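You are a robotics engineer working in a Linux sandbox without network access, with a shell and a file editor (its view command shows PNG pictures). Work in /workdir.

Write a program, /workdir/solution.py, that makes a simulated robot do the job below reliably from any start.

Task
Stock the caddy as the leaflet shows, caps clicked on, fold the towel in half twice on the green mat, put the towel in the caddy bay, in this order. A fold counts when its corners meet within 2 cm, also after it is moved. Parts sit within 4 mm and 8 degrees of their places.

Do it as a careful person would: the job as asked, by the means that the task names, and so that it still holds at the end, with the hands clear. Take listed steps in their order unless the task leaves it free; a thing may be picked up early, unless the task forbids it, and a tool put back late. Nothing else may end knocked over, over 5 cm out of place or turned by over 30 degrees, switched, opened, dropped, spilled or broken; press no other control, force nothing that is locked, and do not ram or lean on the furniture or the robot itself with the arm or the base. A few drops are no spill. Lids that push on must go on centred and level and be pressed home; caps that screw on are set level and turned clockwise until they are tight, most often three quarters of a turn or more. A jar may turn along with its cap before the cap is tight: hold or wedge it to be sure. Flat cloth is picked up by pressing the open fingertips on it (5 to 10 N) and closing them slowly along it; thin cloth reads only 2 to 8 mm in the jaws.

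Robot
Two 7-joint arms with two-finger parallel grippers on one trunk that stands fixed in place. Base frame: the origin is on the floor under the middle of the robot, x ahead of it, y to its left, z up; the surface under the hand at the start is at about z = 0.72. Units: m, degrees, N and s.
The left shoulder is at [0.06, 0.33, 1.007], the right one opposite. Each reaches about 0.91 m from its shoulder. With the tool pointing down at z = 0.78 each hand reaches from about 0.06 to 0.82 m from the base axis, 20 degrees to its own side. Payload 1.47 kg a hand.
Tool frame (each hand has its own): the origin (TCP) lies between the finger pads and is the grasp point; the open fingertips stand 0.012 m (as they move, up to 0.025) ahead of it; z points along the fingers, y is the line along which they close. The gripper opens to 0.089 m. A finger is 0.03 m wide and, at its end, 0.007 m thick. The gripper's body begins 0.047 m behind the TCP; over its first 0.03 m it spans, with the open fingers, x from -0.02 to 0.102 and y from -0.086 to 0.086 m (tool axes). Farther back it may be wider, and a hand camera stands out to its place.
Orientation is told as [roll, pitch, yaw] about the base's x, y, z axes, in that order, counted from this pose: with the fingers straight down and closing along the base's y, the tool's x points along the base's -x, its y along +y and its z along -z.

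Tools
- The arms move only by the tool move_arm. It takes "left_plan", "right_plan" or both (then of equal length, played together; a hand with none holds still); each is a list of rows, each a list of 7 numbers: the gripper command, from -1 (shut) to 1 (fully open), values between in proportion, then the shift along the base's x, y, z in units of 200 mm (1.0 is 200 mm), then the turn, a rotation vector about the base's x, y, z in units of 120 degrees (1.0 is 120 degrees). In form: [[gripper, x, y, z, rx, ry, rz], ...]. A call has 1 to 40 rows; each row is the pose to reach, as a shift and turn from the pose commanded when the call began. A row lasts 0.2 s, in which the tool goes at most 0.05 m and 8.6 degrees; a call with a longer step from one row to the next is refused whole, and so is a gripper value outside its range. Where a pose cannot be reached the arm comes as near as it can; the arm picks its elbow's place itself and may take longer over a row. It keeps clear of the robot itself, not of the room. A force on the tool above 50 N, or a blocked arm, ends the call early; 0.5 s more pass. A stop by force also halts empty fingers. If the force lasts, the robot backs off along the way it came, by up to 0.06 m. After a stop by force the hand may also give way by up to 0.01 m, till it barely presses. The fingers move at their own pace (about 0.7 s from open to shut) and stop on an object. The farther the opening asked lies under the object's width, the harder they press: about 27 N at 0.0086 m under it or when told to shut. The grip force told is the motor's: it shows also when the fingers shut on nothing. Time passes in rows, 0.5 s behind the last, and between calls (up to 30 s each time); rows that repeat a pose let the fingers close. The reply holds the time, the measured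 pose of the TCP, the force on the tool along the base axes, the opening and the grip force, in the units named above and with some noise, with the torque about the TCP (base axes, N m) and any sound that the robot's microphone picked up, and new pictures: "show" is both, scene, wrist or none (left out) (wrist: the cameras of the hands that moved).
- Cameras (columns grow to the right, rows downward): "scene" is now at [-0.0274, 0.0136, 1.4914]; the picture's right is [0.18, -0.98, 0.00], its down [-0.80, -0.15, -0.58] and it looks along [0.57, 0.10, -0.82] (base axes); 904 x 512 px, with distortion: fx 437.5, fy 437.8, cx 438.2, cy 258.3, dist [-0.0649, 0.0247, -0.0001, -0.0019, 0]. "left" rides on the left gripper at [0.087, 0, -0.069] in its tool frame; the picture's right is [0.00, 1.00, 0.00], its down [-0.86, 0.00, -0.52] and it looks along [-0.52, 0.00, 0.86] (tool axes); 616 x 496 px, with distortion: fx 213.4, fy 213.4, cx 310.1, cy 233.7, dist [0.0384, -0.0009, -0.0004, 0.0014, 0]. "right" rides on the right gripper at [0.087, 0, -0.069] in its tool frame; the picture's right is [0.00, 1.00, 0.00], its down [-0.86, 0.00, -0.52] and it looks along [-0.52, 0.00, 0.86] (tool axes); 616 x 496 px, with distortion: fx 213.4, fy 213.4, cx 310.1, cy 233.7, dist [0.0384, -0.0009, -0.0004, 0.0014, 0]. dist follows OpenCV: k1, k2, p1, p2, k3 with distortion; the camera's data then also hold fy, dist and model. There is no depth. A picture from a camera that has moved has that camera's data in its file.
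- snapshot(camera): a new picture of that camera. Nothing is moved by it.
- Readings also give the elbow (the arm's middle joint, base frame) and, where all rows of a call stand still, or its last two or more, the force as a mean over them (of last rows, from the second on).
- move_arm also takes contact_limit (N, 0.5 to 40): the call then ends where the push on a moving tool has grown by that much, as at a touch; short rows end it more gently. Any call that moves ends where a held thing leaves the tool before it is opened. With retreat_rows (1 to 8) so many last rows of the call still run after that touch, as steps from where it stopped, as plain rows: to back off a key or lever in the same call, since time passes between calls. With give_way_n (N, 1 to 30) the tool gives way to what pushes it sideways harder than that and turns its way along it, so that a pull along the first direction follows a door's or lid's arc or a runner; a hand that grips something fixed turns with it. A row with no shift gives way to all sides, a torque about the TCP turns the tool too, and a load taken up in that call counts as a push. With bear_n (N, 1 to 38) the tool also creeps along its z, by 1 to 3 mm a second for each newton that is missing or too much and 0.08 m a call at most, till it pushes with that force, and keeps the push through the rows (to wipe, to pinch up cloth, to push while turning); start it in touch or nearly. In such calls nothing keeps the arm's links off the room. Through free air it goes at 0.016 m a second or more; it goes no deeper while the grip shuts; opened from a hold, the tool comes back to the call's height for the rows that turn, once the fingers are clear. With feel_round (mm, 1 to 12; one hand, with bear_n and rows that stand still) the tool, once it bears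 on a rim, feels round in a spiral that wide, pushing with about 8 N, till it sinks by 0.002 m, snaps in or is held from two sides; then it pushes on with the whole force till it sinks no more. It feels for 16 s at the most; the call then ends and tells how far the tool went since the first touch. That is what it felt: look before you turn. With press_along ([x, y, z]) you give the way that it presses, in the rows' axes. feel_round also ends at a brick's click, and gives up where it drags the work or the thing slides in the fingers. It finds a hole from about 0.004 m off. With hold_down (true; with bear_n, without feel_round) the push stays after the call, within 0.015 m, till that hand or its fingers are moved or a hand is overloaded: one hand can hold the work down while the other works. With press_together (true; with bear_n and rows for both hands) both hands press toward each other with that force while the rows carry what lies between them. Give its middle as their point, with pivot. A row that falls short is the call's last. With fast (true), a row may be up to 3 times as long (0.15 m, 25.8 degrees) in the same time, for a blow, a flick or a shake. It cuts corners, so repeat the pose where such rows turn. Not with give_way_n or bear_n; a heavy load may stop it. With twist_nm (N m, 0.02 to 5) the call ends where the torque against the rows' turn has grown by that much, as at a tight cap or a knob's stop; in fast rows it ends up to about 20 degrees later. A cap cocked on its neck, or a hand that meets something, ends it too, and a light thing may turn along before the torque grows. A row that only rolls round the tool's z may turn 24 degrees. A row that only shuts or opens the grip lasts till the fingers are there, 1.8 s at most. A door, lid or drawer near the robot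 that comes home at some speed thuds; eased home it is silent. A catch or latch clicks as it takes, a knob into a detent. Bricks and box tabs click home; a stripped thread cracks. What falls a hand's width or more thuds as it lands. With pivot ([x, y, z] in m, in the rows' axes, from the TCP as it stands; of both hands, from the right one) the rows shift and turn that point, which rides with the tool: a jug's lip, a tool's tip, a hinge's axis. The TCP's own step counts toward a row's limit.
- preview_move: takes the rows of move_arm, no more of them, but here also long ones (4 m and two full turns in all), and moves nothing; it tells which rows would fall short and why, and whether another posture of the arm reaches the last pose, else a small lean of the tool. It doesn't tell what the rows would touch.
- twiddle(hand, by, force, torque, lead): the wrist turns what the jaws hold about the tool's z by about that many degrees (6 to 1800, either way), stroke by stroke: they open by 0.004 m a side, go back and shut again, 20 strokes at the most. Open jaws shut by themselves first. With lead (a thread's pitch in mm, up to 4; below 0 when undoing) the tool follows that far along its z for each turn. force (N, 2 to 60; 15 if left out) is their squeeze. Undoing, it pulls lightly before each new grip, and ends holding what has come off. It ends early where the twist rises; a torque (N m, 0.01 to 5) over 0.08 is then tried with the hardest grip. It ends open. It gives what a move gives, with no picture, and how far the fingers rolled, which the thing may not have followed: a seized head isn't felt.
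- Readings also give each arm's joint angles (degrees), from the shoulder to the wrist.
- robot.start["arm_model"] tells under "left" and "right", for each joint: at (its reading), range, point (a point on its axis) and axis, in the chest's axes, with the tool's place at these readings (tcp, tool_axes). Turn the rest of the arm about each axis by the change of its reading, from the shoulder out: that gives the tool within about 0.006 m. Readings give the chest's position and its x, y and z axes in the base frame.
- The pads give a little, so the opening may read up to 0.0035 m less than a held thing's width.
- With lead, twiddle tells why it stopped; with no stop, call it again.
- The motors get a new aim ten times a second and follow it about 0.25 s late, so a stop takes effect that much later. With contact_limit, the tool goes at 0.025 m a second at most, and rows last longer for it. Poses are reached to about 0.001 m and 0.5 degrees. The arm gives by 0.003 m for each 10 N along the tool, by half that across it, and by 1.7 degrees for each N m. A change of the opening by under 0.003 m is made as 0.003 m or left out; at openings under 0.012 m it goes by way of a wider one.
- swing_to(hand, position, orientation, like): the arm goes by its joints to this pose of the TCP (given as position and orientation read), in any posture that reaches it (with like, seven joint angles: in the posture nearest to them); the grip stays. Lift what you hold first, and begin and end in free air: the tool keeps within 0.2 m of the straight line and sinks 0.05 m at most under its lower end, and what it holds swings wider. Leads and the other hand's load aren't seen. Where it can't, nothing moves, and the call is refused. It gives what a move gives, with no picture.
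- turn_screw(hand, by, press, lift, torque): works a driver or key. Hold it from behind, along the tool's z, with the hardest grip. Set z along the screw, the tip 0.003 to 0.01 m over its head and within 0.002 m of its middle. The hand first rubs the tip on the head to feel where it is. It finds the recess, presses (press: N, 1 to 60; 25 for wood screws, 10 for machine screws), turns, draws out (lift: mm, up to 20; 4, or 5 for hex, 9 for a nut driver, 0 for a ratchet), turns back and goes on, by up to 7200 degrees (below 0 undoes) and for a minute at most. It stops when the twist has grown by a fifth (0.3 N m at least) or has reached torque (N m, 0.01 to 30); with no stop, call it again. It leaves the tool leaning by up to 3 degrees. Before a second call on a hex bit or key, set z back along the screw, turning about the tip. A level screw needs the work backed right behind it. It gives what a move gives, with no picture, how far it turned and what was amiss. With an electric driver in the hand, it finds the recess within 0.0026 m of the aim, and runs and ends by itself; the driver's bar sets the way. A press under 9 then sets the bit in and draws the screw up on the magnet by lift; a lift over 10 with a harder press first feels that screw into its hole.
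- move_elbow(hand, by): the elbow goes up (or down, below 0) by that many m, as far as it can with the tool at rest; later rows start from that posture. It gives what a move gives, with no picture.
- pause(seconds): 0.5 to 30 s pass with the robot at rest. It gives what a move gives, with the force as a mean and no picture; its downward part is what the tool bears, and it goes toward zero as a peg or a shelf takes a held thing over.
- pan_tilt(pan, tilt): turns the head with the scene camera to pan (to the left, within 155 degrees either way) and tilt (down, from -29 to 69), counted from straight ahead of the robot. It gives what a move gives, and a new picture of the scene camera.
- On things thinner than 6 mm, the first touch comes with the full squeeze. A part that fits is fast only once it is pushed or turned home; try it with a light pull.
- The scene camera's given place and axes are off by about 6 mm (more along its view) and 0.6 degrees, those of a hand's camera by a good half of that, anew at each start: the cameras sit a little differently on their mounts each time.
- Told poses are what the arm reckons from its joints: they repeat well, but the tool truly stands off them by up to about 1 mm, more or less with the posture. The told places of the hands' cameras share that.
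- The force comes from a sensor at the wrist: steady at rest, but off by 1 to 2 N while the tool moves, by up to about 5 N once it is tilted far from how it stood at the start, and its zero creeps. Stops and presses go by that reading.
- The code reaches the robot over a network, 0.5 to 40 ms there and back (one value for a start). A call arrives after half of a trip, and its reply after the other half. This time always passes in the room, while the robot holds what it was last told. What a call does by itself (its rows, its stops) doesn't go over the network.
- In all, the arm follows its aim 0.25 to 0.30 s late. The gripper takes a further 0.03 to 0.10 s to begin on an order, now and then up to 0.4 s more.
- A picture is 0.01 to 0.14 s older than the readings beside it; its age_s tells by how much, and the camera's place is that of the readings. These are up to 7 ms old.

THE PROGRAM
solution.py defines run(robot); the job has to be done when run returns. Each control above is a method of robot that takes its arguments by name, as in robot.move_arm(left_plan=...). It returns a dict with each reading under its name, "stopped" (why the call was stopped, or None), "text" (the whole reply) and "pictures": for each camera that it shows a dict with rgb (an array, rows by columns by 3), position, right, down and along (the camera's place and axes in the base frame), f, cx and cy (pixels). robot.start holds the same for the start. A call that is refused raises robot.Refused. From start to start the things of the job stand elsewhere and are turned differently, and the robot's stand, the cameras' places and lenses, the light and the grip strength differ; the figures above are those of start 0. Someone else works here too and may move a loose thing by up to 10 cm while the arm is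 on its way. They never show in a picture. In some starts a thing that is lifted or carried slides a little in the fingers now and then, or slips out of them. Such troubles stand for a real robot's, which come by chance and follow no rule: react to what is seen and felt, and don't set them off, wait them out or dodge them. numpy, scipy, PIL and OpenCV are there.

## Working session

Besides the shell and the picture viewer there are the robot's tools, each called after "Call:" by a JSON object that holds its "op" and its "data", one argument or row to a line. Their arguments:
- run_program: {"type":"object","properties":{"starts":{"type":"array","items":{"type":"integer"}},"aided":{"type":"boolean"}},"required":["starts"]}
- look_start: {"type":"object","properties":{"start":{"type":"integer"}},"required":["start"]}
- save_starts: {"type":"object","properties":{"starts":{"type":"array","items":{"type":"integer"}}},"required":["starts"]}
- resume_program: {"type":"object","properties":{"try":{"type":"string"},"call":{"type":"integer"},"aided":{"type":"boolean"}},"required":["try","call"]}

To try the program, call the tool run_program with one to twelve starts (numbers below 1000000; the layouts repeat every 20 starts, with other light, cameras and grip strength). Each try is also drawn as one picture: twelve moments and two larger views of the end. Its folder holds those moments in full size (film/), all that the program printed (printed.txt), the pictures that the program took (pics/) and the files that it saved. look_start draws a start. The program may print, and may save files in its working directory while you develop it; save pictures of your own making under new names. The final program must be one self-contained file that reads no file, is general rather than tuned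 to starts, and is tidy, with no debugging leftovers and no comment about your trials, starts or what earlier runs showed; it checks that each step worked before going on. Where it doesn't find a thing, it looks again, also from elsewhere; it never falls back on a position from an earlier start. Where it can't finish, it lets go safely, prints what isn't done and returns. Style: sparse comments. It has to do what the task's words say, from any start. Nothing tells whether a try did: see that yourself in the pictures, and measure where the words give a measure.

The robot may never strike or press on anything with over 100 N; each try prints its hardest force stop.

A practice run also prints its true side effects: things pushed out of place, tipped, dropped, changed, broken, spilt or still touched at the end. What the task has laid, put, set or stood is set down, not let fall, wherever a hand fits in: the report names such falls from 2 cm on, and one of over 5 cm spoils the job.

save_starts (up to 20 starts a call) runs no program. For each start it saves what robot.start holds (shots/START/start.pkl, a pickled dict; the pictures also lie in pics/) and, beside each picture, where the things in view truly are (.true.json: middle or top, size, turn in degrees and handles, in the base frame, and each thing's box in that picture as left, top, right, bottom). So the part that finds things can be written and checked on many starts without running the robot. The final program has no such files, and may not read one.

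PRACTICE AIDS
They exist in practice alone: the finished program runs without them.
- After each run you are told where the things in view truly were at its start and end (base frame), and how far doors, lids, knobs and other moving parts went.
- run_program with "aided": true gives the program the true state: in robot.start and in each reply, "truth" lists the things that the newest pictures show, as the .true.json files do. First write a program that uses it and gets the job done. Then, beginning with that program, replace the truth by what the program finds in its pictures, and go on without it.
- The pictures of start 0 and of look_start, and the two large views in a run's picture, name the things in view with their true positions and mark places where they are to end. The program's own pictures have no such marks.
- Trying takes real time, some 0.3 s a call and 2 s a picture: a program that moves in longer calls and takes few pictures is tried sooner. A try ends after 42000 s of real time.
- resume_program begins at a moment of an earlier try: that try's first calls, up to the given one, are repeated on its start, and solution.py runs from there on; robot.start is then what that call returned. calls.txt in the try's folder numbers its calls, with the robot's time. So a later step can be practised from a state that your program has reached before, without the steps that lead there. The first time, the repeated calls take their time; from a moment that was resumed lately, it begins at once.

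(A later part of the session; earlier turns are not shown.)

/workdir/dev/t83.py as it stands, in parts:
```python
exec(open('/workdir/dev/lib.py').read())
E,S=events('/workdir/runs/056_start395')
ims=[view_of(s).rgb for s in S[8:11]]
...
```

```bash
cd /workdir/runs; for r in 055_start*; do echo == $r; grep -E "INSET|SQUARE|BAY|M (down|free|hanging|trailing|flipped|turned|kclamp|overbay|laid|released|flat|shut|round)|FLAW|MISSED|FAILED" $r/log.txt | cut -c1-210; done
```

```text
== 055_start360
   INSET 0.035
  M round 314.7 o 0.04 from tip [[-298, -109, 0], [-9, -115, 2], [3, -115, 0]] K1 in 304 goal err  {}
  M shut 319.1 o 0.002 from tip [[-298, -109, 0], [-9, -115, 2], [3, -115, 0]] K1 in 304 goal err  {'grip': 27.7}
  M round 325.9 o 0.0448 from tip [[-285, -28, 0], [5, -35, -1], [15, -34, -9]] K1 in 281 goal err  {}
  M shut 330.3 o 0.0024 from tip [[-285, -28, 0], [5, -35, 1], [17, -34, -1]] K1 in 281 goal err  {'grip': 27.7}
  M down 341.2 max 23 plies [[-5, 1], [3, 0], [-6, -1]] z [3, 1, 13, 24] K1-tip [-10, -33, -13] 0.0024
  M free 344.6 max 17 plies [[-5, 1], [2, -1], [-1, -10]] z [2, 1, 13, 13] K1-tip [19, -44, -88] 0.0136
   SQUARE 353.5 plies [[-5, 0], [2, -1], [0, -10]] z [2, 1, 13, 13] max 17 seen top [0, -11] corner [-6, -11] lowest [-9, -2]
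   SQUARE 361.8 plies [[-8, 0], [-4, 7], [-8, 1]] z [2, 1, 9, 11] max 12 seen top [-10, -1] corner [-10, -1] lowest [-9, -2]
   INSET carry C
  M round 369.1 o 0.05 from tip [[-137, -87, 0], [-133, -79, 8], [-137, -86, 10]] K1 in 139 goal err  {}
  M shut 373.6 o 0.0032 from tip [[-137, -87, 0], [-133, -79, 8], [-134, -88, 10]] K1 in 139 goal err  {'grip': 28.1}
   FLAW a layer may lie askew
  M hanging 377.2 max 34 plies [[-6, 1], [-27, -9], [-29, -16]] z [30, 23, 19, 23] K1-tip [31, -46, -140] 0.0032
  M trailing 381.6 max 28 plies [[6, 10], [-19, 19], [-22, 10]] z [-32, -34, -40, -38] K1-tip [57, -65, -130] 0.0028
  M flipped 384.6 max 25 plies [[6, 1], [9, 9], [-1, 4]] z [1, 6, -10, -18] K1-tip [138, -78, -15] 0.0028
  M turned 390.2 max 22 plies [[5, 5], [2, 12], [-3, 3]] z [-1, 3, -12, -17] K1-tip [-1, -74, -51] 0.0295
   FLAW-no overhang 0.0334 [26, 23, 28, 31]
  M round 397.3 o 0.0596 from tip [[31, 2, 2], [26, 7, -13], [25, -3, -18]] K1 in -26 goal err  {}
  M shut 410.9 o 0.0056 from tip [[32, 5, 4], [28, 8, 2], [28, -1, 0]] K1 in -28 goal err  {'grip': 5.5}
   FLAW a layer may lie askew
  M kclamp 410.9 max 13 plies [[2, 10], [-3, 13], [-2, 3]] z [5, 5, 3, 1] K1-tip [31, -5, 4] 0.0056
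  M overbay 419.0 max 13 plies [[-1, 10], [1, 13], [2, 3]] z [313, 315, 312, 313] K1-tip [-1, -5, 30] 0.0052
  M laid 425.2 max 13 plies [[-1, 10], [2, 13], [3, 3]] z [50, 53, 50, 53] K1-tip [-12, -6, 27] 0.0056
  M released 428.6 max 15 plies [[0, 9], [6, 13], [6, 4]] z [6, 4, 11, 14] K1-tip [-26, -6, -97] 0.0196
   BAY 437.3 plies [[-6, -7], [-13, -6], [-7, 1]] z [6, 4, 11, 14] max 15 seen top [-8, 3] corner [0, -7] lowest 
== 055_start362
   INSET 0.035
  M round 300.1 o 0.04 from tip [[-285, -115, 1], [4, -106, 1], [3, -113, 0]] K1 in 305 goal err  {}
  M shut 304.4 o 0.0023 from tip [[-285, -115, 1], [4, -106, 1], [3, -113, 0]] K1 in 305 goal err  {'grip': 27.7}
  M round 311.3 o 0.0452 from tip [[-273, -31, 2], [17, -25, -10], [14, -32, -10]] K1 in 280 goal err  {}
  M shut 315.6 o 0.0029 from tip [[-273, -31, 2], [19, -24, 2], [16, -31, -1]] K1 in 280 goal err  {'grip': 27.9}
  M down 325.7 max 32 plies [[6, -1], [16, 9], [16, 2]] z [1, 2, 26, 29] K1-tip [-29, -33, -15] 0.0029
  M free 329.0 max 16 plies [[5, -1], [3, 12], [9, 5]] z [1, 2, 11, 11] K1-tip [1, -44, -89] 0.0136
   SQUARE 338.1 plies [[5, -1], [2, 12], [9, 5]] z [1, 2, 11, 11] max 16 seen top [9, 5] corner [-2, -1] lowest [1, -2]
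   INSET carry D
  M round 343.8 o 0.0496 from tip [[-131, -90, 1], [-133, -77, 10], [-127, -84, 10]] K1 in 147 goal err  {}
  M shut 347.5 o 0.0107 from tip [[-131, -90, 1], [-133, -77, 10], [-127, -84, 10]] K1 in 147 goal err  {'grip': 27.6}
   FLAW a layer may lie askew
  M hanging 351.1 max 84 plies [[-53, -39], [-72, -36], [-65, 2]] z [26, 1, 1, 27] K1-tip [56, -34, -144] 0.0104
  M trailing 357.0 max 202 plies [[134, 144], [124, 152], [-28, 25]] z [1, 5, 1, 1] K1-tip [95, -50, -102] 0.0104
  M overbay 359.8 max 214 plies [[140, 108], [137, 118], [-35, -8]] z [7, 4, 1, 4] K1-tip [99, -27, -96] 0.0104
  M laid 362.2 max 189 plies [[123, 123], [120, 132], [-25, 10]] z [17, 5, 1, 4] K1-tip [126, -40, -5] 0.0104
  M released 365.9 max 188 plies [[121, 123], [119, 132], [-25, 10]] z [17, 4, 1, 4] K1-tip [122, -60, -90] 0.0136
FAILED time
== 055_start363
FAILED time
== 055_start364
   FLAW the first fold is uneven
   INSET 0.035
  M round 483.8 o 0.04 from tip [[-283, -108, 13], [-8, -108, 5], [-12, -84, 11]] K1 in 299 goal err  {}
  M shut 487.6 o 0.0024 from tip [[-283, -108, 13], [-7, -109, 4], [-12, -84, 11]] K1 in 299 goal err  {'grip': 22.2}
  M round 495.1 o 0.0444 from tip [[-265, -28, 12], [13, -28, -1], [8, -3, 2]] K1 in 276 goal err  {}
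  M shut 508.9 o 0.0041 from tip [[-265, -29, 12], [21, -29, 1], [6, -2, 0]] K1 in 276 goal err  {'grip': 5.3}
   FLAW a layer may lie askew
  M down 520.2 max 41 plies [[8, 6], [14, 2], [26, 30]] z [6, 7, 28, 17] K1-tip [-28, -32, -10] 0.0041
  M free 523.6 max 35 plies [[7, 6], [7, 8], [21, 27]] z [6, 8, 24, 11] K1-tip [4, -40, -84] 0.014
   SQUARE 531.2 plies [[6, 7], [6, 9], [19, 29]] z [6, 8, 24, 11] max 35 seen top [22, 20] corner [-2, 0] lowest [-5, -3]
   SQUARE 540.3 plies [[7, 5], [5, 1], [16, 23]] z [6, 6, 17, 10] max 29 seen top [9, 6] corner [-1, -1] lowest [-4, -3]
   SQUARE 548.6 plies [[7, 4], [3, -1], [13, 19]] z [6, 7, 15, 10] max 24 seen top [-2, -1] corner [-2, -1] lowest [-4, -3]
   INSET carry D
  M round 555.0 o 0.05 from tip [[-132, -85, 6], [-136, -89, 14], [-126, -70, 9]] K1 in 143 goal err  {}
  M shut 560.2 o 0.0 from tip [[-132, -85, 5], [-136, -89, 14], [-126, -70, 9]] K1 in 143 goal err  {'grip': 18.5}
MISSED 565.1 the fingers did not get all layers
   SQUARE 574.6 plies [[6, 4], [3, 0], [12, 20]] z [6, 7, 16, 10] max 24 seen top [-5, 0] corner [-5, 0] lowest [-4, -3]
   INSET carry D
  M round 580.2 o 0.05 from tip [[-126, -86, 6], [-130, -90, 15], [-121, -70, 9]] K1 in 143 goal err  {}
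  M shut 585.3 o 0.0 from tip [[-126, -86, 6], [-130, -90, 16], [-116, -70, 11]] K1 in 143 goal err  {'grip': 17.8}
MISSED 590.5 the fingers did not get all layers
   SQUARE 600.7 plies [[7, 4], [3, 0], [18, 19]] z [6, 7, 17, 12] max 27 seen top [19, 7] corner [-3, 0] lowest [-4, -3]
   SQUARE 608.9 plies [[6, 4], [0, -2], [11, 16]] z [6, 6, 14, 10] max 22 seen top [-5, -1] corner [-5, -1] lowest [-4, -3]
   INSET carry D
  M round 614.5 o 0.05 from tip [[-132, -84, 5], [-138, -89, 13], [-127, -71, 9]] K1 in 143 goal err  {}
  M shut 618.3 o 0.0 from tip [[-132, -84, 5], [-138, -89, 13], [-127, -71, 9]] K1 in 143 goal err  {'grip': 18.4}
MISSED 623.4 the fingers did not get all layers
   SQUARE 634.4 plies [[5, 4], [0, -2], [11, 17]] z [6, 6, 14, 10] max 22 seen top [-6, -1] corner [-6, -1] lowest [-4, -3]
   INSET carry D
  M round 640.8 o 0.05 from tip [[-129, -85, 5], [-134, -91, 13], [-124, -72, 9]] K1 in 143 goal err  {}
  M shut 645.1 o 0.0 from tip [[-129, -85, 5], [-134, -91, 13], [-124, -72, 9]] K1 in 143 goal err  {'grip': 17.7}
MISSED 650.3 the fingers did not get all layers
   SQUARE 660.5 plies [[5, 4], [0, -2], [11, 17]] z [6, 6, 14, 10] max 22 seen top [-6, -1] corner [-6, -1] lowest [-4, -3]
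   INSET carry D
  M round 666.1 o 0.05 from tip [[-129, -84, 5], [-134, -90, 13], [-124, -71, 9]] K1 in 143 goal err  {}
  M shut 669.9 o 0.0 from tip [[-129, -84, 5], [-134, -90, 13], [-124, -71, 9]] K1 in 143 goal err  {'grip': 17.2}
MISSED 675.0 the fingers did not get all layers
   SQUARE 685.2 plies [[5, 4], [0, -2], [11, 17]] z [6, 6, 14, 10] max 22 seen top [-6, -1] corner [-6, -1] lowest [-4, -3]
   INSET carry D
  M round 691.6 o 0.05 from tip [[-129, -84, 5], [-134, -90, 13], [-124, -71, 9]] K1 in 143 goal err  {}
  M shut 696.8 o 0.0 from tip [[-129, -84, 5], [-134, -90, 13], [-124, -71, 9]] K1 in 143 goal err  {'grip': 18.1}
MISSED 702.0 the fingers did not get all layers
FAILED time
== 055_start365
   INSET 0.035
  M round 448.3 o 0.0399 from tip [[-295, -113, 7], [1, -111, 7], [11, -113, -1]] K1 in 291 goal err  {}
  M shut 452.6 o 0.002 from tip [[-294, -112, 7], [1, -111, 7], [11, -113, -1]] K1 in 291 goal err  {'grip': 27.7}
  M round 458.8 o 0.0449 from tip [[-289, -33, 7], [5, -28, 6], [13, -32, -7]] K1 in 285 goal err  {}
  M shut 462.6 o 0.0026 from tip [[-289, -33, 7], [6, -28, 2], [13, -31, -3]] K1 in 285 goal err  {'grip': 28.0}
  M down 473.5 max 23 plies [[-3, 3], [5, 10], [-1, 6]] z [1, 8, 12, 23] K1-tip [-13, -37, -15] 0.0023
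  M free 476.8 max 15 plies [[-5, 3], [4, 10], [-1, 5]] z [1, 6, 6, 15] K1-tip [18, -45, -89] 0.0135
   SQUARE 486.0 plies [[-5, 3], [4, 11], [-1, 5]] z [1, 6, 6, 15] max 15 seen top [-1, 5] corner [-6, 1] lowest [-6, 2]
   INSET carry D
  M round 492.6 o 0.0495 from tip [[-143, -77, 5], [-133, -70, 5], [-138, -76, 14]] K1 in 140 goal err  {}
  M shut 496.9 o 0.0033 from tip [[-143, -77, 5], [-133, -70, 5], [-135, -77, 13]] K1 in 140 goal err  {'grip': 27.4}
   FLAW a layer may lie askew
  M hanging 500.5 max 57 plies [[-27, 1], [-28, 7], [-57, 1]] z [29, 20, 26, 30] K1-tip [17, -70, -141] 0.0033
  M trailing 506.6 max 16 plies [[5, 5], [0, 14], [-11, 3]] z [6, 1, 2, 1] K1-tip [82, -82, -97] 0.0026
  M overbay 509.4 max 15 plies [[4, 3], [2, 12], [-8, 2]] z [13, 6, 4, 4] K1-tip [62, -90, -90] 0.0026
  M laid 511.8 max 16 plies [[6, 3], [2, 11], [-8, 1]] z [18, 9, 6, 4] K1-tip [89, -88, -4] 0.0026
  M released 515.2 max 16 plies [[5, 2], [1, 11], [-8, 1]] z [17, 8, 5, 4] K1-tip [84, -105, -91] 0.0139
   BAY 526.7 plies [[-5, -2], [-1, -11], [8, -1]] z [17, 8, 5, 4] max 16 seen top [4, 6] corner [-2, 6] lowest 
== 055_start366
MISSED 391.5 no corner of the towel came free
FAILED time
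== 055_start369
MISSED 222.3 no corner of the towel came free
MISSED 368.2 a hand did not get there
FAILED time
== 055_start370
MISSED 125.4 a hand did not get there
MISSED 289.0 a hand did not get there
   INSET 0.035
  M round 366.0 o 0.04 from tip [[-299, -108, 5], [-2, -108, 2], [-3, -113, 0]] K1 in 307 goal err  {}
  M shut 370.3 o 0.0019 from tip [[-299, -108, 5], [-2, -108, 2], [-3, -113, 0]] K1 in 307 goal err  {'grip': 27.7}
  M round 377.4 o 0.0448 from tip [[-278, -25, 6], [18, -29, -7], [16, -32, -8]] K1 in 274 goal err  {}
  M shut 381.6 o 0.003 from tip [[-277, -25, 6], [18, -29, 8], [17, -30, 0]] K1 in 274 goal err  {'grip': 27.9}
  M down 393.0 max 27 plies [[-1, 3], [11, 0], [15, 2]] z [7, 8, 23, 29] K1-tip [-20, -33, -9] 0.003
  M free 396.5 max 8 plies [[-1, 2], [-4, 6], [0, 5]] z [7, 8, 12, 13] K1-tip [10, -45, -83] 0.0137
   SQUARE 404.7 plies [[-1, 2], [-4, 5], [0, 5]] z [7, 8, 12, 13] max 8 seen top [-1, 5] corner [-7, -1] lowest [-7, -3]
   INSET carry C
  M round 410.4 o 0.0496 from tip [[-133, -86, 7], [-136, -82, 11], [-132, -82, 12]] K1 in 143 goal err  {}
  M shut 415.0 o 0.0041 from tip [[-133, -86, 7], [-135, -81, 11], [-131, -82, 12]] K1 in 143 goal err  {'grip': 27.4}
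  M hanging 418.6 max 48 plies [[-8, 11], [-35, 4], [-46, 12]] z [29, 17, 21, 22] K1-tip [20, -59, -141] 0.0037
  M trailing 422.9 max 40 plies [[6, 11], [-15, 19], [-23, 13]] z [-33, -40, -34, -13] K1-tip [52, -52, -131] 0.0037
  M flipped 425.9 max 26 plies [[12, 2], [9, 13], [3, 26]] z [-6, -4, -17, -5] K1-tip [131, -71, -22] 0.0037
  M turned 431.4 max 27 plies [[9, 9], [0, 17], [-11, 25]] z [-7, -5, -18, -5] K1-tip [-10, -72, -57] 0.0296
   FLAW-no overhang 0.028 [17, 6, 17, 26]
  M round 437.9 o 0.0596 from tip [[24, 6, -6], [13, 10, -19], [0, 14, -6]] K1 in -17 goal err  {}
  M shut 456.1 o 0.0048 from tip [[27, 4, 4], [16, 9, 1], [2, 14, -1]] K1 in -22 goal err  {'grip': 6.9}
  M kclamp 456.1 max 32 plies [[2, 11], [-9, 16], [-23, 21]] z [5, 5, 2, 0] K1-tip [25, -7, 4] 0.0048
  M overbay 465.2 max 30 plies [[-1, 12], [2, 15], [3, 19]] z [306, 307, 298, 283] K1-tip [-2, -5, 23] 0.0044
  M laid 471.4 max 30 plies [[-1, 13], [3, 17], [8, 23]] z [44, 47, 40, 27] K1-tip [-8, -9, 21] 0.0048
  M released 474.8 max 37 plies [[0, 13], [12, 19], [29, 22]] z [7, 4, 14, 14] K1-tip [-21, -7, -96] 0.02
   BAY 483.6 plies [[-8, -10], [-21, -6], [-36, 2]] z [7, 4, 14, 14] max 37 seen top [-42, -2] corner [0, -10] lowest 
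   FLAW the corners may not meet
== 055_start371
   INSET 0.035
  M round 313.6 o 0.0399 from tip [[-277, -106, 14], [12, -108, 4], [15, -111, -2]] K1 in 287 goal err  {}
  M shut 317.9 o 0.0027 from tip [[-277, -106, 14], [12, -108, 4], [15, -111, -1]] K1 in 287 goal err  {'grip': 28.6}
  M round 324.0 o 0.0448 from tip [[-276, -29, 14], [16, -28, -3], [18, -31, -8]] K1 in 277 goal err  {}
  M shut 328.3 o 0.0027 from tip [[-275, -30, 14], [16, -26, 11], [20, -31, 0]] K1 in 277 goal err  {'grip': 27.9}
  M down 338.5 max 27 plies [[-1, 13], [7, 6], [8, 2]] z [1, 9, 16, 27] K1-tip [-24, -33, -15] 0.0027
  M free 341.8 max 16 plies [[-2, 14], [7, 4], [4, 4]] z [1, 8, 8, 11] K1-tip [7, -44, -89] 0.0137
   SQUARE 349.6 plies [[-2, 14], [7, 4], [3, 4]] z [1, 8, 8, 11] max 16 seen top [3, 3] corner [-3, -3] lowest [-5, -1]
   INSET carry C
  M round 355.3 o 0.0498 from tip [[-140, -69, 7], [-132, -79, 7], [-135, -78, 10]] K1 in 145 goal err  {}
  M shut 359.8 o 0.0065 from tip [[-140, -69, 6], [-132, -79, 6], [-133, -78, 9]] K1 in 145 goal err  {'grip': 22.4}
   FLAW a layer may lie askew
  M hanging 363.4 max 54 plies [[-24, 5], [-44, -7], [-53, -11]] z [32, 26, 22, 26] K1-tip [44, -56, -138] 0.003
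  M trailing 367.8 max 26 plies [[2, 17], [-7, 12], [-20, 2]] z [-31, -23, -28, -24] K1-tip [65, -60, -129] 0.003
  M flipped 371.1 max 30 plies [[10, 12], [10, 2], [3, -4]] z [23, 13, -4, -7] K1-tip [134, -71, 7] 0.003
  M turned 376.7 max 29 plies [[3, 15], [7, 7], [4, -2]] z [22, 12, -4, -7] K1-tip [-8, -78, -28] 0.03
   FLAW-no overhang 0.0303 [19, 23, 26, 22]
  M round 382.1 o 0.06 from tip [[18, 12, 11], [25, 6, -5], [25, -4, -8]] K1 in -19 goal err  {}
  M shut 395.6 o 0.0057 from tip [[21, 12, 2], [24, 7, 1], [25, -4, 1]] K1 in -26 goal err  {'grip': 4.1}
   FLAW a layer may lie askew
  M kclamp 395.6 max 18 plies [[-7, 17], [-4, 11], [-4, 1]] z [6, 3, 2, 2] K1-tip [28, -5, 5] 0.0057
  M overbay 403.9 max 18 plies [[1, 16], [2, 10], [3, 0]] z [309, 301, 306, 309] K1-tip [-3, -3, 26] 0.0057
  M laid 410.2 max 19 plies [[3, 16], [3, 11], [3, 0]] z [48, 40, 45, 49] K1-tip [-10, -4, 25] 0.0057
  M released 413.5 max 20 plies [[10, 17], [11, 14], [9, 4]] z [4, 5, 7, 10] K1-tip [-24, -6, -99] 0.0198
   BAY 421.7 plies [[-19, -7], [-17, -4], [-9, 3]] z [4, 5, 7, 10] max 20 seen top [-9, 4] corner [1, -6] lowest 
== 055_start375
MISSED 239.8 the fingers caught no cloth
MISSED 351.1 the towel is not where it was
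FAILED time
== 055_start377
   INSET 0.035
  M round 280.6 o 0.04 from tip [[-296, -111, 1], [-2, -114, 6], [7, -108, 10]] K1 in 294 goal err  {}
  M shut 285.0 o 0.0025 from tip [[-296, -111, 1], [-2, -114, 6], [7, -108, 10]] K1 in 294 goal err  {'grip': 27.5}
  M round 291.6 o 0.0455 from tip [[-285, -30, 1], [9, -35, 2], [20, -28, 2]] K1 in 276 goal err  {}
  M shut 295.8 o 0.0027 from tip [[-285, -30, 1], [9, -34, 4], [20, -29, -2]] K1 in 276 goal err  {'grip': 28.2}
  M down 306.5 max 32 plies [[-8, 3], [1, 3], [-1, 6]] z [5, 2, 16, 33] K1-tip [-15, -34, -11] 0.0027
  M free 309.9 max 14 plies [[-8, 3], [-1, 2], [-1, 1]] z [5, 1, 10, 13] K1-tip [16, -43, -85] 0.0135
   SQUARE 318.4 plies [[-8, 3], [-1, 2], [-1, 1]] z [5, 1, 10, 13] max 14 seen top [1, 3] corner [-10, 1] lowest [-6, -1]
   INSET carry C
  M round 324.0 o 0.0495 from tip [[-133, -85, 0], [-126, -86, 9], [-126, -87, 12]] K1 in 133 goal err  {}
  M shut 328.4 o 0.004 from tip [[-133, -85, 0], [-126, -85, 10], [-125, -86, 11]] K1 in 133 goal err  {'grip': 28.3}
  M hanging 332.1 max 26 plies [[-7, -10], [-17, -6], [-24, -10]] z [41, 33, 33, 42] K1-tip [29, -66, -129] 0.0035
  M trailing 337.2 max 25 plies [[-8, 4], [-19, 6], [-21, -4]] z [-19, -34, -33, -16] K1-tip [55, -65, -117] 0.0035
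  M flipped 340.2 max 15 plies [[8, -2], [5, 3], [-3, -2]] z [4, -3, -7, -11] K1-tip [123, -81, -12] 0.0035
  M turned 346.6 max 15 plies [[7, 2], [2, 5], [-3, -3]] z [3, -4, -8, -11] K1-tip [-5, -80, -47] 0.0295
   FLAW-no overhang 0.0291 [22, 19, 24, 29]
  M round 352.2 o 0.0595 from tip [[30, 1, -5], [24, 2, -9], [22, -7, -12]] K1 in -22 goal err  {}
  M shut 365.8 o 0.0053 from tip [[30, 3, 5], [26, 3, 2], [24, -6, 1]] K1 in -24 goal err  {'grip': 4.4}
  M kclamp 365.8 max 12 plies [[3, 11], [-2, 11], [-4, 2]] z [6, 6, 3, 2] K1-tip [28, -8, 5] 0.0053
  M overbay 374.5 max 12 plies [[1, 12], [3, 11], [3, 3]] z [312, 313, 308, 311] K1-tip [-2, -2, 29] 0.0053
  M laid 381.6 max 13 plies [[0, 11], [5, 12], [4, 2]] z [49, 50, 45, 49] K1-tip [-10, -2, 26] 0.0055
  M released 384.9 max 16 plies [[0, 9], [10, 11], [12, 3]] z [7, 4, 12, 13] K1-tip [-27, -6, -96] 0.0195
   BAY 394.0 plies [[-6, -7], [-15, -2], [-11, 5]] z [7, 4, 12, 13] max 16 seen top [-12, 7] corner [1, -7] lowest 
== 055_start378
   INSET 0.035
  M round 286.9 o 0.04 from tip [[-289, -115, 8], [6, -106, 1], [4, -111, 0]] K1 in 298 goal err  {}
  M shut 290.7 o 0.002 from tip [[-289, -115, 8], [6, -106, 1], [4, -111, 0]] K1 in 298 goal err  {'grip': 28.0}
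  M round 298.0 o 0.0448 from tip [[-279, -34, 3], [14, -25, -7], [10, -31, -5]] K1 in 284 goal err  {}
  M shut 302.3 o 0.0028 from tip [[-279, -34, 3], [16, -23, 1], [11, -31, -2]] K1 in 284 goal err  {'grip': 27.8}
  M down 312.5 max 23 plies [[6, -6], [14, 4], [16, -4]] z [7, 4, 23, 23] K1-tip [-25, -28, -9] 0.0028
  M free 316.7 max 14 plies [[4, -7], [3, 6], [13, -3]] z [7, 6, 11, 11] K1-tip [5, -39, -83] 0.0136
   SQUARE 324.9 plies [[5, -7], [3, 6], [13, -3]] z [7, 6, 11, 11] max 14 seen top [14, -4] corner [-2, -8] lowest [-2, -7]
   SQUARE 333.9 plies [[5, -8], [1, 4], [4, -7]] z [7, 6, 10, 9] max 14 seen top [5, -9] corner [-3, -9] lowest [-2, -8]
   INSET carry D
  M round 341.2 o 0.05 from tip [[-137, -92, 5], [-140, -80, 9], [-138, -92, 8]] K1 in 150 goal err  {}
  M shut 345.6 o 0.002 from tip [[-137, -92, 5], [-140, -80, 9], [-132, -93, 7]] K1 in 150 goal err  {'grip': 27.8}
   FLAW a layer may lie askew
  M hanging 349.1 max 60 plies [[-27, -25], [-56, -21], [-48, -24]] z [4, 1, 1, 4] K1-tip [32, -15, -166] 0.0015
  M trailing 354.9 max 59 plies [[-21, -16], [-20, -54], [-28, -49]] z [15, 1, 4, 17] K1-tip [140, 32, -88] 0.0015
  M overbay 357.7 max 38 plies [[6, 7], [11, 23], [-18, -2]] z [5, 8, 4, 6] K1-tip [87, -75, -98] 0.0015
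  M laid 360.1 max 38 plies [[6, 7], [11, 23], [-17, -3]] z [6, 9, 4, 6] K1-tip [122, -76, -16] 0.0015
  M released 363.5 max 38 plies [[6, 7], [11, 22], [-17, -4]] z [6, 10, 4, 6] K1-tip [117, -93, -101] 0.0136
   BAY 373.6 plies [[-6, -7], [-11, -22], [17, 4]] z [6, 10, 4, 6] max 38 seen top [-1, -5] corner [-11, 2] lowest 
```

```bash
cd /workdir/dev; cat t80.py; echo; cat t81.py; echo; cat t66.py; echo; cat lib.py; cat mock4.py | head -80
```

```text
exec(open('/workdir/dev/lib.py').read())
run,starts=sys.argv[1],sys.argv[2:]
ims=[]
for s in starts:
    E,S=events(f'/workdir/runs/{run}_start{s}')
    k=[i for i,e in enumerate(E) if e['tag']=='free'][0]
    st=[e for e in E[k:] if e['tag']=='step'][0]
    for e,off in ((E[k-1],0),(E[k],0),(st,0)):
        sh=S[e['shot']-off]; v=view_of(sh)
        if sh['camera']=='scene':
            c=v.project(np.array(e['towel']['centre'] if 'centre' in e['towel'] else e['towel']['middle'])); x,y=int(c[0]),int(c[1])
            im=cv2.resize(cv2.copyMakeBorder(v.rgb,100,100,100,100,0)[y+100-60:y+100+60,x+100-75:x+100+75],(300,240),interpolation=cv2.INTER_CUBIC)
        else: im=cv2.resize(v.rgb,(300,240),interpolation=cv2.INTER_AREA)
        cv2.putText(im,f'{s} {e["tag"]}',(2,12),0,.45,(255,255,255),1); ims.append(im)
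save('a',tile(ims,6))

exec(open('/workdir/dev/lib.py').read())
ims=[]
for a in sys.argv[1:]:
    run,s=a.split(':')
    E,S=events(f'/workdir/runs/{run}_start{s}')
    k=[i for i,e in enumerate(E) if e['tag']=='hanging']
    k=k[0]; j=[i for i,e in enumerate(E[:k]) if e['tag']=='free'][-1]
    es=[[e for e in E[j:k] if e['tag']==t][0] for t in ('round','shut')]+[E[k]]+[([e for e in E[k:] if e['tag'] in t] or [E[k]])[0] for t in (('flat','trailing'),('overbay',),('step',))]
    for e in es:
        sh=S[e['shot']]; v=view_of(sh)
        if sh['camera']=='scene':
            c=v.project(np.array(e['towel']['centre'] if 'centre' in e['towel'] else e['towel']['middle'])); x,y=int(c[0]),int(c[1])
            im=cv2.resize(cv2.copyMakeBorder(v.rgb,100,100,100,100,0)[y+100-60:y+100+60,x+100-75:x+100+75],(300,240),interpolation=cv2.INTER_CUBIC)
        else: im=cv2.resize(v.rgb[200:400,185:435],(300,240),interpolation=cv2.INTER_CUBIC)
        cv2.putText(im,f'{s} {e["tag"]} {e.get("o",[0,0])[0]:.4f} {1000*spatial.distance.pdist(e["c"]).max():.0f}',(2,12),0,.45,(255,0,0),1); ims.append(im)
save('a',tile(ims,6))

exec(open('/workdir/dev/lib.py').read())
run,tags,starts=sys.argv[1],sys.argv[2].split(','),sys.argv[3:]
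ims=[]
for s in starts:
    E,S=events(f'/workdir/runs/{run}_start{s}')
    for tag in tags:
        tag,_,off=tag.partition('-')
        es=[e for e in E if e['tag']==tag]
        if not es: ims.append(np.zeros((240,300,3),np.uint8)); continue
        e=es[-1]; sh=S[e['shot']-int(off or 0)]; v=view_of(sh)
        if sh['camera']=='scene':
            c=v.project(np.array(e['towel']['centre'] if 'centre' in e['towel'] else e['towel']['middle'])); x,y=int(c[0]),int(c[1])
            im=cv2.resize(cv2.copyMakeBorder(v.rgb,100,100,100,100,0)[y+100-72:y+100+72,x+100-90:x+100+90],(300,240),interpolation=cv2.INTER_CUBIC)
        else: im=cv2.resize(v.rgb,(300,240),interpolation=cv2.INTER_AREA)
        cv2.putText(im,f'{s} {tag}',(2,12),0,.45,(255,255,255),1); ims.append(im)
save('a',tile(ims,len(tags)))

import glob,pickle,json,sys,os,time,re
for _f in sorted(glob.glob('/workdir/src/[0-8]*.py')): exec(compile(open(_f).read(),_f,'exec'))
def save(n,im): cv2.imwrite('/workdir/tmp/'+n+'.png',np.ascontiguousarray(im[...,::-1]) if im.ndim==3 else im)
def tile(ims,cols):
    H=max(i.shape[0] for i in ims);W=max(i.shape[1] for i in ims)
    ims=[cv2.copyMakeBorder(i,0,H-i.shape[0],0,W-i.shape[1],0) for i in ims]
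    while len(ims)%cols: ims.append(ims[0]*0)
    return np.vstack([np.hstack(ims[k:k+cols]) for k in range(0,len(ims),cols)])
def load(path):
    p=json.load(open(path[:-4]+'.json')); p['rgb']=cv2.imread(path)[...,::-1].copy(); return p
def runs(prefix): return sorted(glob.glob(f'/workdir/runs/{prefix}_start*'),key=lambda d:int(d.split('start')[-1]))
NAMES={'air duster can':'can','wipes pot':'pot','blue spray bottle':'blue bottle','green spray bottle':'green bottle','swab tube':'swab tube','keyboard brush':'brush','label remover bottle':'remover','blue spray cap':'blue cap','green spray cap':'green cap','red spray cap':'red cap','teal pot lid':'lid'}
def shots(d):
    S=pickle.load(open(d+'/shots.pkl','rb')); P=[f for f in sorted(glob.glob(d+'/pics/*.png')) if not os.path.basename(f).startswith('000_')]
    for s,f in zip(S,P): s['file']=f; s['T']={NAMES.get(n,n):t for n,t in s['truth'].items()}
    return S
def view_of(s): return View(load(s['file']),s['fix'],s['gap'])
def pictures(d):
    """(call, time, camera, file) of each snapshot of a run"""
    calls=[l.split() for l in open(d+'/calls.txt') if l[0].isdigit()]
    fs=sorted((f for f in glob.glob(d+'/pics/*.png') if not os.path.basename(f).startswith('000_')),key=lambda f:int(os.path.basename(f).split('_')[0]))
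    snaps=[c for c in calls if c[3]=='snapshot'][-len(fs):]
    return [(int(c[0]),float(c[1]),f.split('_')[-1][:-4],f) for c,f in zip(snaps,fs)]
def events(d):
    E=pickle.load(open(d+'/events.pkl','rb')); S=pickle.load(open(d+'/shots.pkl','rb')); P=pictures(d)[-len(S):]
    for s,p in zip(S,P): s['file']=p[3]; s['call']=p[0]
    return E,S
def ortho(s,c,half,cell,z=MAT+.003,ax=0,text='',dots=True):
    v=view_of(s); c=np.array(c[:2]); g=lifted(c+level_grid((0,0),half,cell,0)[...,:2]@turn2(ax).T,z)[::-1,::-1]
    im=v.sample(v.rgb,g).copy(); t=s['truth'].get('towel')
    def px(q):
        u=(v.on_level(v.project(q),z)[:2]-c)@turn2(ax); return int((half-u[1])/cell),int((half-u[0])/cell)
    if t and dots:
        for q,col in zip(np.array(t['own_corners']),[(255,0,0),(0,0,255),(255,0,255),(0,0,0)]): cv2.circle(im,px(q),2,col,-1)
    cv2.putText(im,text,(2,12),0,.42,(255,255,255),1); ortho.px=px
    return im
# crash test of the towel loop in solution.py with the kinematic robot and synthetic outlines
import sys,os,pickle,numpy as np
src=open('/workdir/dev/harness.py').read()
os.makedirs('/workdir/tmp/mock',exist_ok=True); os.chdir('/workdir/tmp/mock'); open('log.txt','w')
exec(compile(open('/workdir/solution.py').read(),'solution.py','exec'))
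S=pickle.load(open('/workdir/shots/2/start.pkl','rb')); L=pickle.load(open('/workdir/tmp/layouts.pkl','rb')); k=int(sys.argv[1])
exec(src[src.index('class Robot'):src.index('WHERE={}')])
class R(Robot):
    def snapshot(s,camera): return {'pictures':{camera:S['pictures'][camera]},'truth':[dict(name='towel',own_corners=[[.5,.4,.723],[.5,.41,.724],[.51,.4,.725],[.5,.4,.73]],lies_open=.3,top_z=.74)]}
r=R(); A=Arms(r); H=Hands(A); caddy=Caddy(*L[k]['caddy'])
for h in HANDS: H.park(h)
T=Towel(A,H,caddy,stocked(caddy)); m=Mat(*L[k]['mat'],0,.46,.40); T.unmoved=lambda o:None
def survey(): T.mat=m
T.survey=survey; FLAT=[0]
def outline():
    A.look('scene'); sc=m.world([-.115,.085])
    if T.stage=='strip': FLAT[0]=0; r.taut=[]; return rect(sc,(.3,.18),CREASE)
    r.taut=[.43,.25]
    if BAYED[0] and T.stage!='loose':
        if T.stage=='spoilt': BAYED[0]=0
        return rect(caddy.world(BAY),(.15,.18 if np.random.rand()<.5 else .1),0)
    if T.stage in ('packet','spoilt'): return rect(sc+.075*toward(CREASE),(.15,.18),CREASE)
    if FLAT[0]: r.taut=[.26]; return rect(m.world([-.165,.045])+.15*toward(SPREAD),(.36,.3),SPREAD)
    return rect(m.xy,(.2,.2),30)
T.outline=outline; BAYED=[0]
def carry():
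    Towel.carry(T); BAYED[0]=1
T.carry=carry
def feel():
    Towel.feel_edge(T); T.brink=.2125
T.feel_edge=feel
yellow0=yellow_map
def yellow_map(view): return yellow0(view)*(np.random.rand()<.3)+(np.random.rand()<.2)
top_corner0=top_corner
def top_corner(view,c,o,k):
    top_corner0(view,c,o,k); return c-np.random.rand()*.012*toward(o)*(np.random.rand()<.8)
opening0=A.opening
A.opening=lambda h: .004 if opening0(h)<.004 and sys._getframe(1).f_code.co_name=='clamp' and np.random.rand()<.7 else opening0(h)
def towel_in(view,centre,half,cell,z=0):
    if half==0.045: return wedge(centre,LAST)
    if half==0.1: return wedge(centre,42)
    if half==0.07:
        o=rect(centre,(.05,.05),0); o.corner=lambda outward,w:centre; return o
    if half==0.04: return rect(m.world([-.165,.045])+.15*toward(SPREAD),(.36,.3),SPREAD)
    if half==0.25: return wedge(m.world([-.225,-.2])+.1*toward(42),42)
    FLAT[0]=1; c=(H.tip('right')[:2]+H.tip('left')[:2])/2+.21*toward(DIAGONAL+90)
    return Outline(np.vstack([wedge(c+s*.04*toward(DIAGONAL),DIAGONAL-90-5*s).points for s in (-1,1)]),.002,np.array([0,0,.77]))
def scoop(hand,tip,skew=0):
    globals()['LAST']=tip[1]; Towel.scoop(T,hand,tip,skew)
T.scoop=scoop; seam=lambda *a: np.random.rand()
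try: T.stow()
except Failed as e: print('FAILED',e)
print(r.r['time_s']); print(''.join(l[:120].rstrip()+'\n' for l in open('log.txt') if l.startswith(('STEP','MISS','   M','   BAY','   !!'))))
```

```bash
cd /workdir/dev; python3 t80.py 056 380 382 384 385 386 389 390 391 394 397
```

```text
Traceback (most recent call last):
  File "/workdir/dev/t80.py", line 6, in <module>
    k=[i for i,e in enumerate(E) if e['tag']=='free'][0]
      ~~~~~~~~~~~~~~~~~~~~~~~~~~~~~~~~~~~~~~~~~~~~~~~^^^
IndexError: list index out of range
```

View /workdir/tmp/a.png

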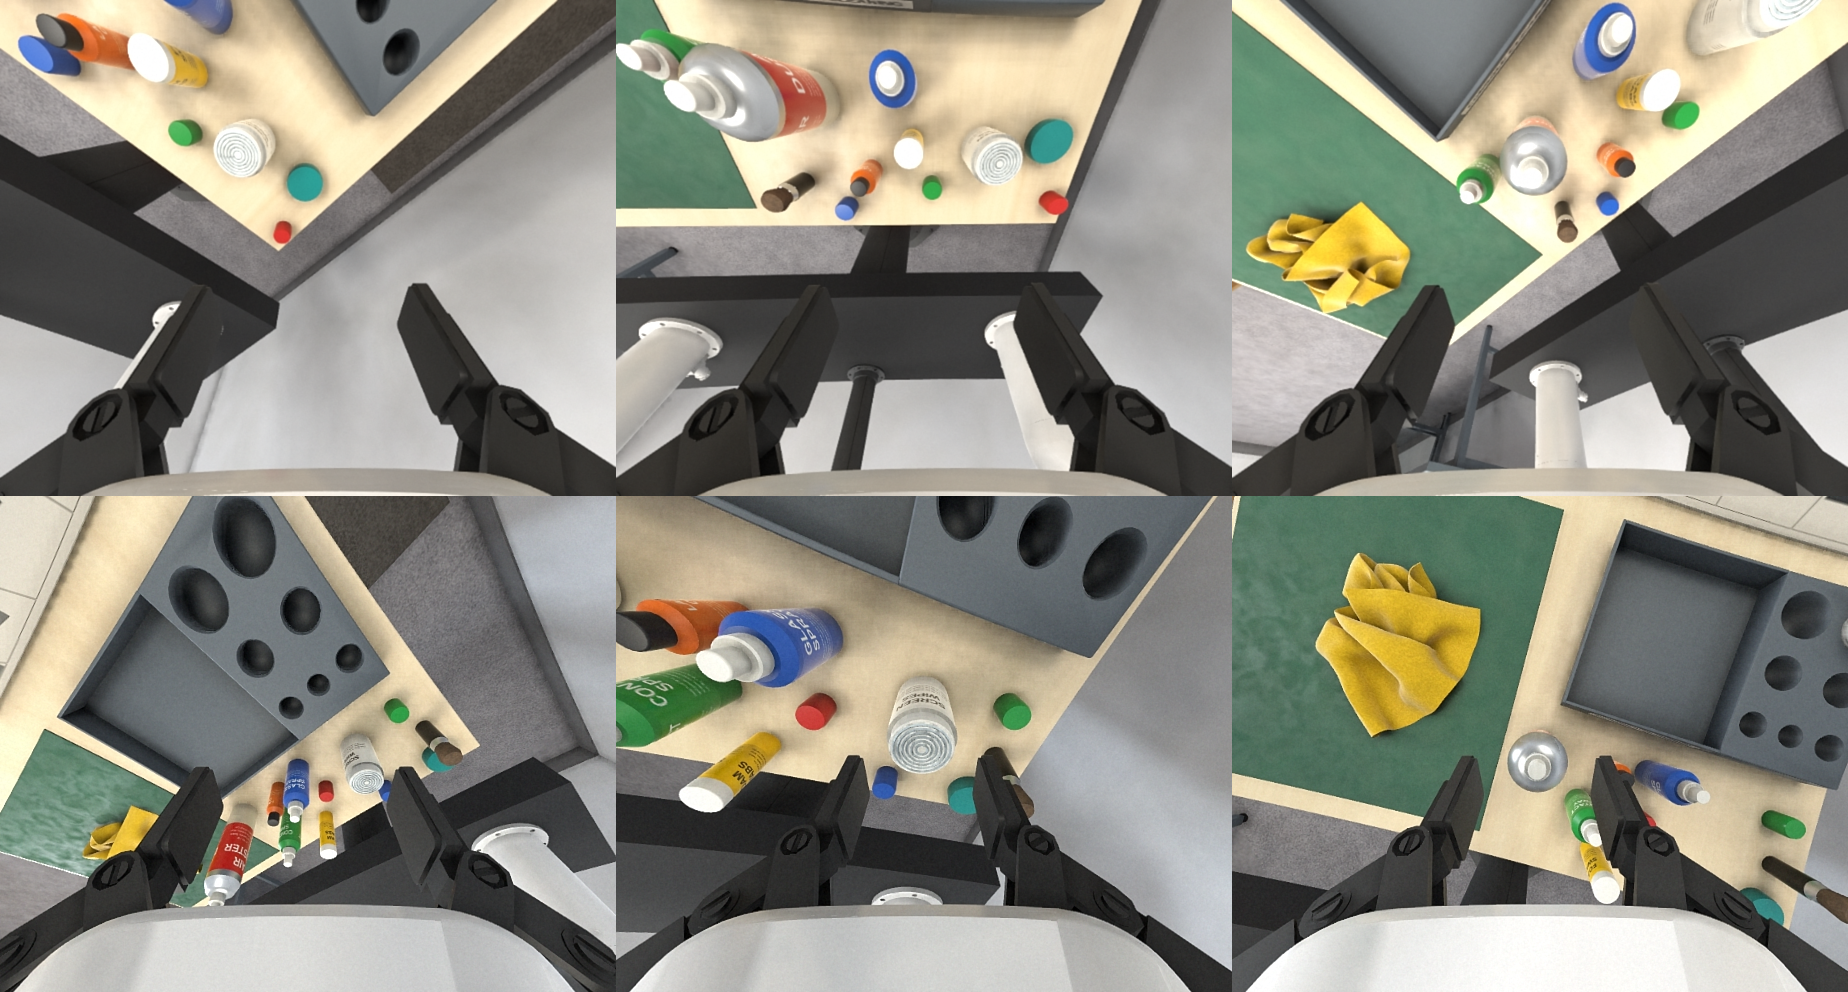

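```bash
cd /workdir/dev; L=$(cd ../runs; grep -l "M free" 056_start*/log.txt | sed 's/056_start//; s/\/log.txt//'); echo $L; python3 t80.py 056 $L; cp ../tmp/a.png ../tmp/b.png; L=$(cd ../runs; grep -l "M free" 054_start*/log.txt | sed 's/054_start//; s/\/log.txt//'); echo $L;  python3 t80.py 054 $L; grep -E "INSET|M free|M shut" ../runs/054_start*/log.txt | cut -c9-170
```

```text
382 383 384 385 386 390 391 394 395 397
340 342 343 345 350 351 354 355
054_start340/log.txt:   INSET 0.05
054_start340/log.txt:  M shut 322.6 o 0.0108 from tip [[-296, -46, 0], [-3, -39, 4], [15, -29, -23]] K1 in 262 goal err  {'grip': 27.7}
054_start340/log.txt:  M free 339.4 max 113 plies [[-31, 21], [62, 65], [-34, 8]] z [7, 1, 27, 13] K1-tip [58, -57, -83] 0.014
054_start340/log.txt:  M shut 368.7 o 0.0055 from tip [[-135, -76, 0], [-40, -39, 13], [-123, -98, 12]] K1 in 103 goal err  {'grip': 4.6}
054_start342/log.txt:   INSET 0.065
054_start342/log.txt:  M shut 293.1 o 0.0029 from tip [[-279, -58, 2], [11, -57, -4], [14, -61, -7]] K1 in 283 goal err  {'grip': 28.6}
054_start342/log.txt:  M free 306.7 max 16 plies [[3, 2], [3, 9], [4, 2]] z [1, 3, 13, 16] K1-tip [12, -75, -89] 0.0134
054_start342/log.txt:  M shut 329.3 o 0.0064 from tip [[-131, -83, 2], [-132, -76, 12], [-130, -83, 15]] K1 in 135 goal err  {'grip': 2.9}
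054_start343/log.txt:   INSET 0.065
054_start343/log.txt:  M shut 284.7 o 0.0024 from tip [[-292, -42, 1], [2, -57, -1], [5, -62, -4]] K1 in 289 goal err  {'grip': 27.6}
054_start343/log.txt:  M free 298.9 max 31 plies [[-1, 4], [5, 30], [6, 21]] z [1, 2, 5, 5] K1-tip [16, -76, -89] 0.0136
054_start343/log.txt:  M shut 321.6 o 0.0069 from tip [[-138, -80, 1], [-132, -54, 4], [-131, -63, 4]] K1 in 137 goal err  {'grip': 4.2}
054_start345/log.txt:   INSET 0.08
054_start345/log.txt:  M shut 294.4 o 0.0027 from tip [[-285, -73, 7], [12, -76, -3], [17, -78, -7]] K1 in 277 goal err  {'grip': 27.7}
054_start345/log.txt:  M free 308.5 max 65 plies [[-5, 5], [9, 64], [2, 33]] z [6, 7, 6, 4] K1-tip [19, -89, -84] 0.0136
054_start345/log.txt:  M shut 334.4 o 0.0052 from tip [[-131, -96, 4], [-120, -50, 3], [-125, -84, 4]] K1 in 127 goal err  {'grip': 27.9}
054_start350/log.txt:   INSET 0.08
054_start350/log.txt:  M shut 287.8 o 0.002 from tip [[-300, -54, 5], [-4, -71, 1], [-9, -76, 0]] K1 in 299 goal err  {'grip': 23.0}
054_start350/log.txt:  M free 304.1 max 207 plies [[5, -2], [4, 10], [177, 46]] z [5, 4, 18, -89] K1-tip [17, -91, -85] 0.0136
054_start350/log.txt:  M shut 334.8 o 0.0032 from tip [[-142, -81, 3], [-142, -72, 21], [33, -2, -68]] K1 in 144 goal err  {'grip': 22.6}
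054_start351/log.txt:   INSET 0.08
054_start351/log.txt:  M shut 306.1 o 0.0029 from tip [[-282, -70, 9], [6, -79, -5], [11, -78, -9]] K1 in 283 goal err  {'grip': 22.5}
054_start351/log.txt:  M free 320.8 max 13 plies [[-1, 2], [1, 6], [3, 1]] z [1, 2, 13, 13] K1-tip [13, -89, -89] 0.0136
054_start351/log.txt:  M shut 347.2 o 0.0043 from tip [[-142, -78, 0], [-141, -75, 12], [-140, -79, 14]] K1 in 138 goal err  {'grip': 23.2}
054_start354/log.txt:   INSET 0.08
054_start354/log.txt:  M shut 379.3 o 0.0027 from tip [[-278, -73, 5], [13, -70, 8], [9, -77, -9]] K1 in 270 goal err  {'grip': 27.5}
054_start354/log.txt:  M free 392.9 max 32 plies [[2, 1], [1, 32], [14, 21]] z [1, 4, 4, 8] K1-tip [12, -87, -89] 0.0136
054_start354/log.txt:  M shut 419.6 o 0.0032 from tip [[-141, -86, 0], [-150, -68, 2], [-143, -81, 6]] K1 in 136 goal err  {'grip': 27.8}
054_start355/log.txt:   INSET 0.08
054_start355/log.txt:  M shut 297.4 o 0.0027 from tip [[-270, -99, 5], [22, -70, -2], [6, -64, -14]] K1 in 273 goal err  {'grip': 28.1}
054_start355/log.txt:  M free 310.8 max 73 plies [[3, 3], [-2, 5], [45, 58]] z [2, 6, 10, 6] K1-tip [17, -82, -88] 0.0137
```

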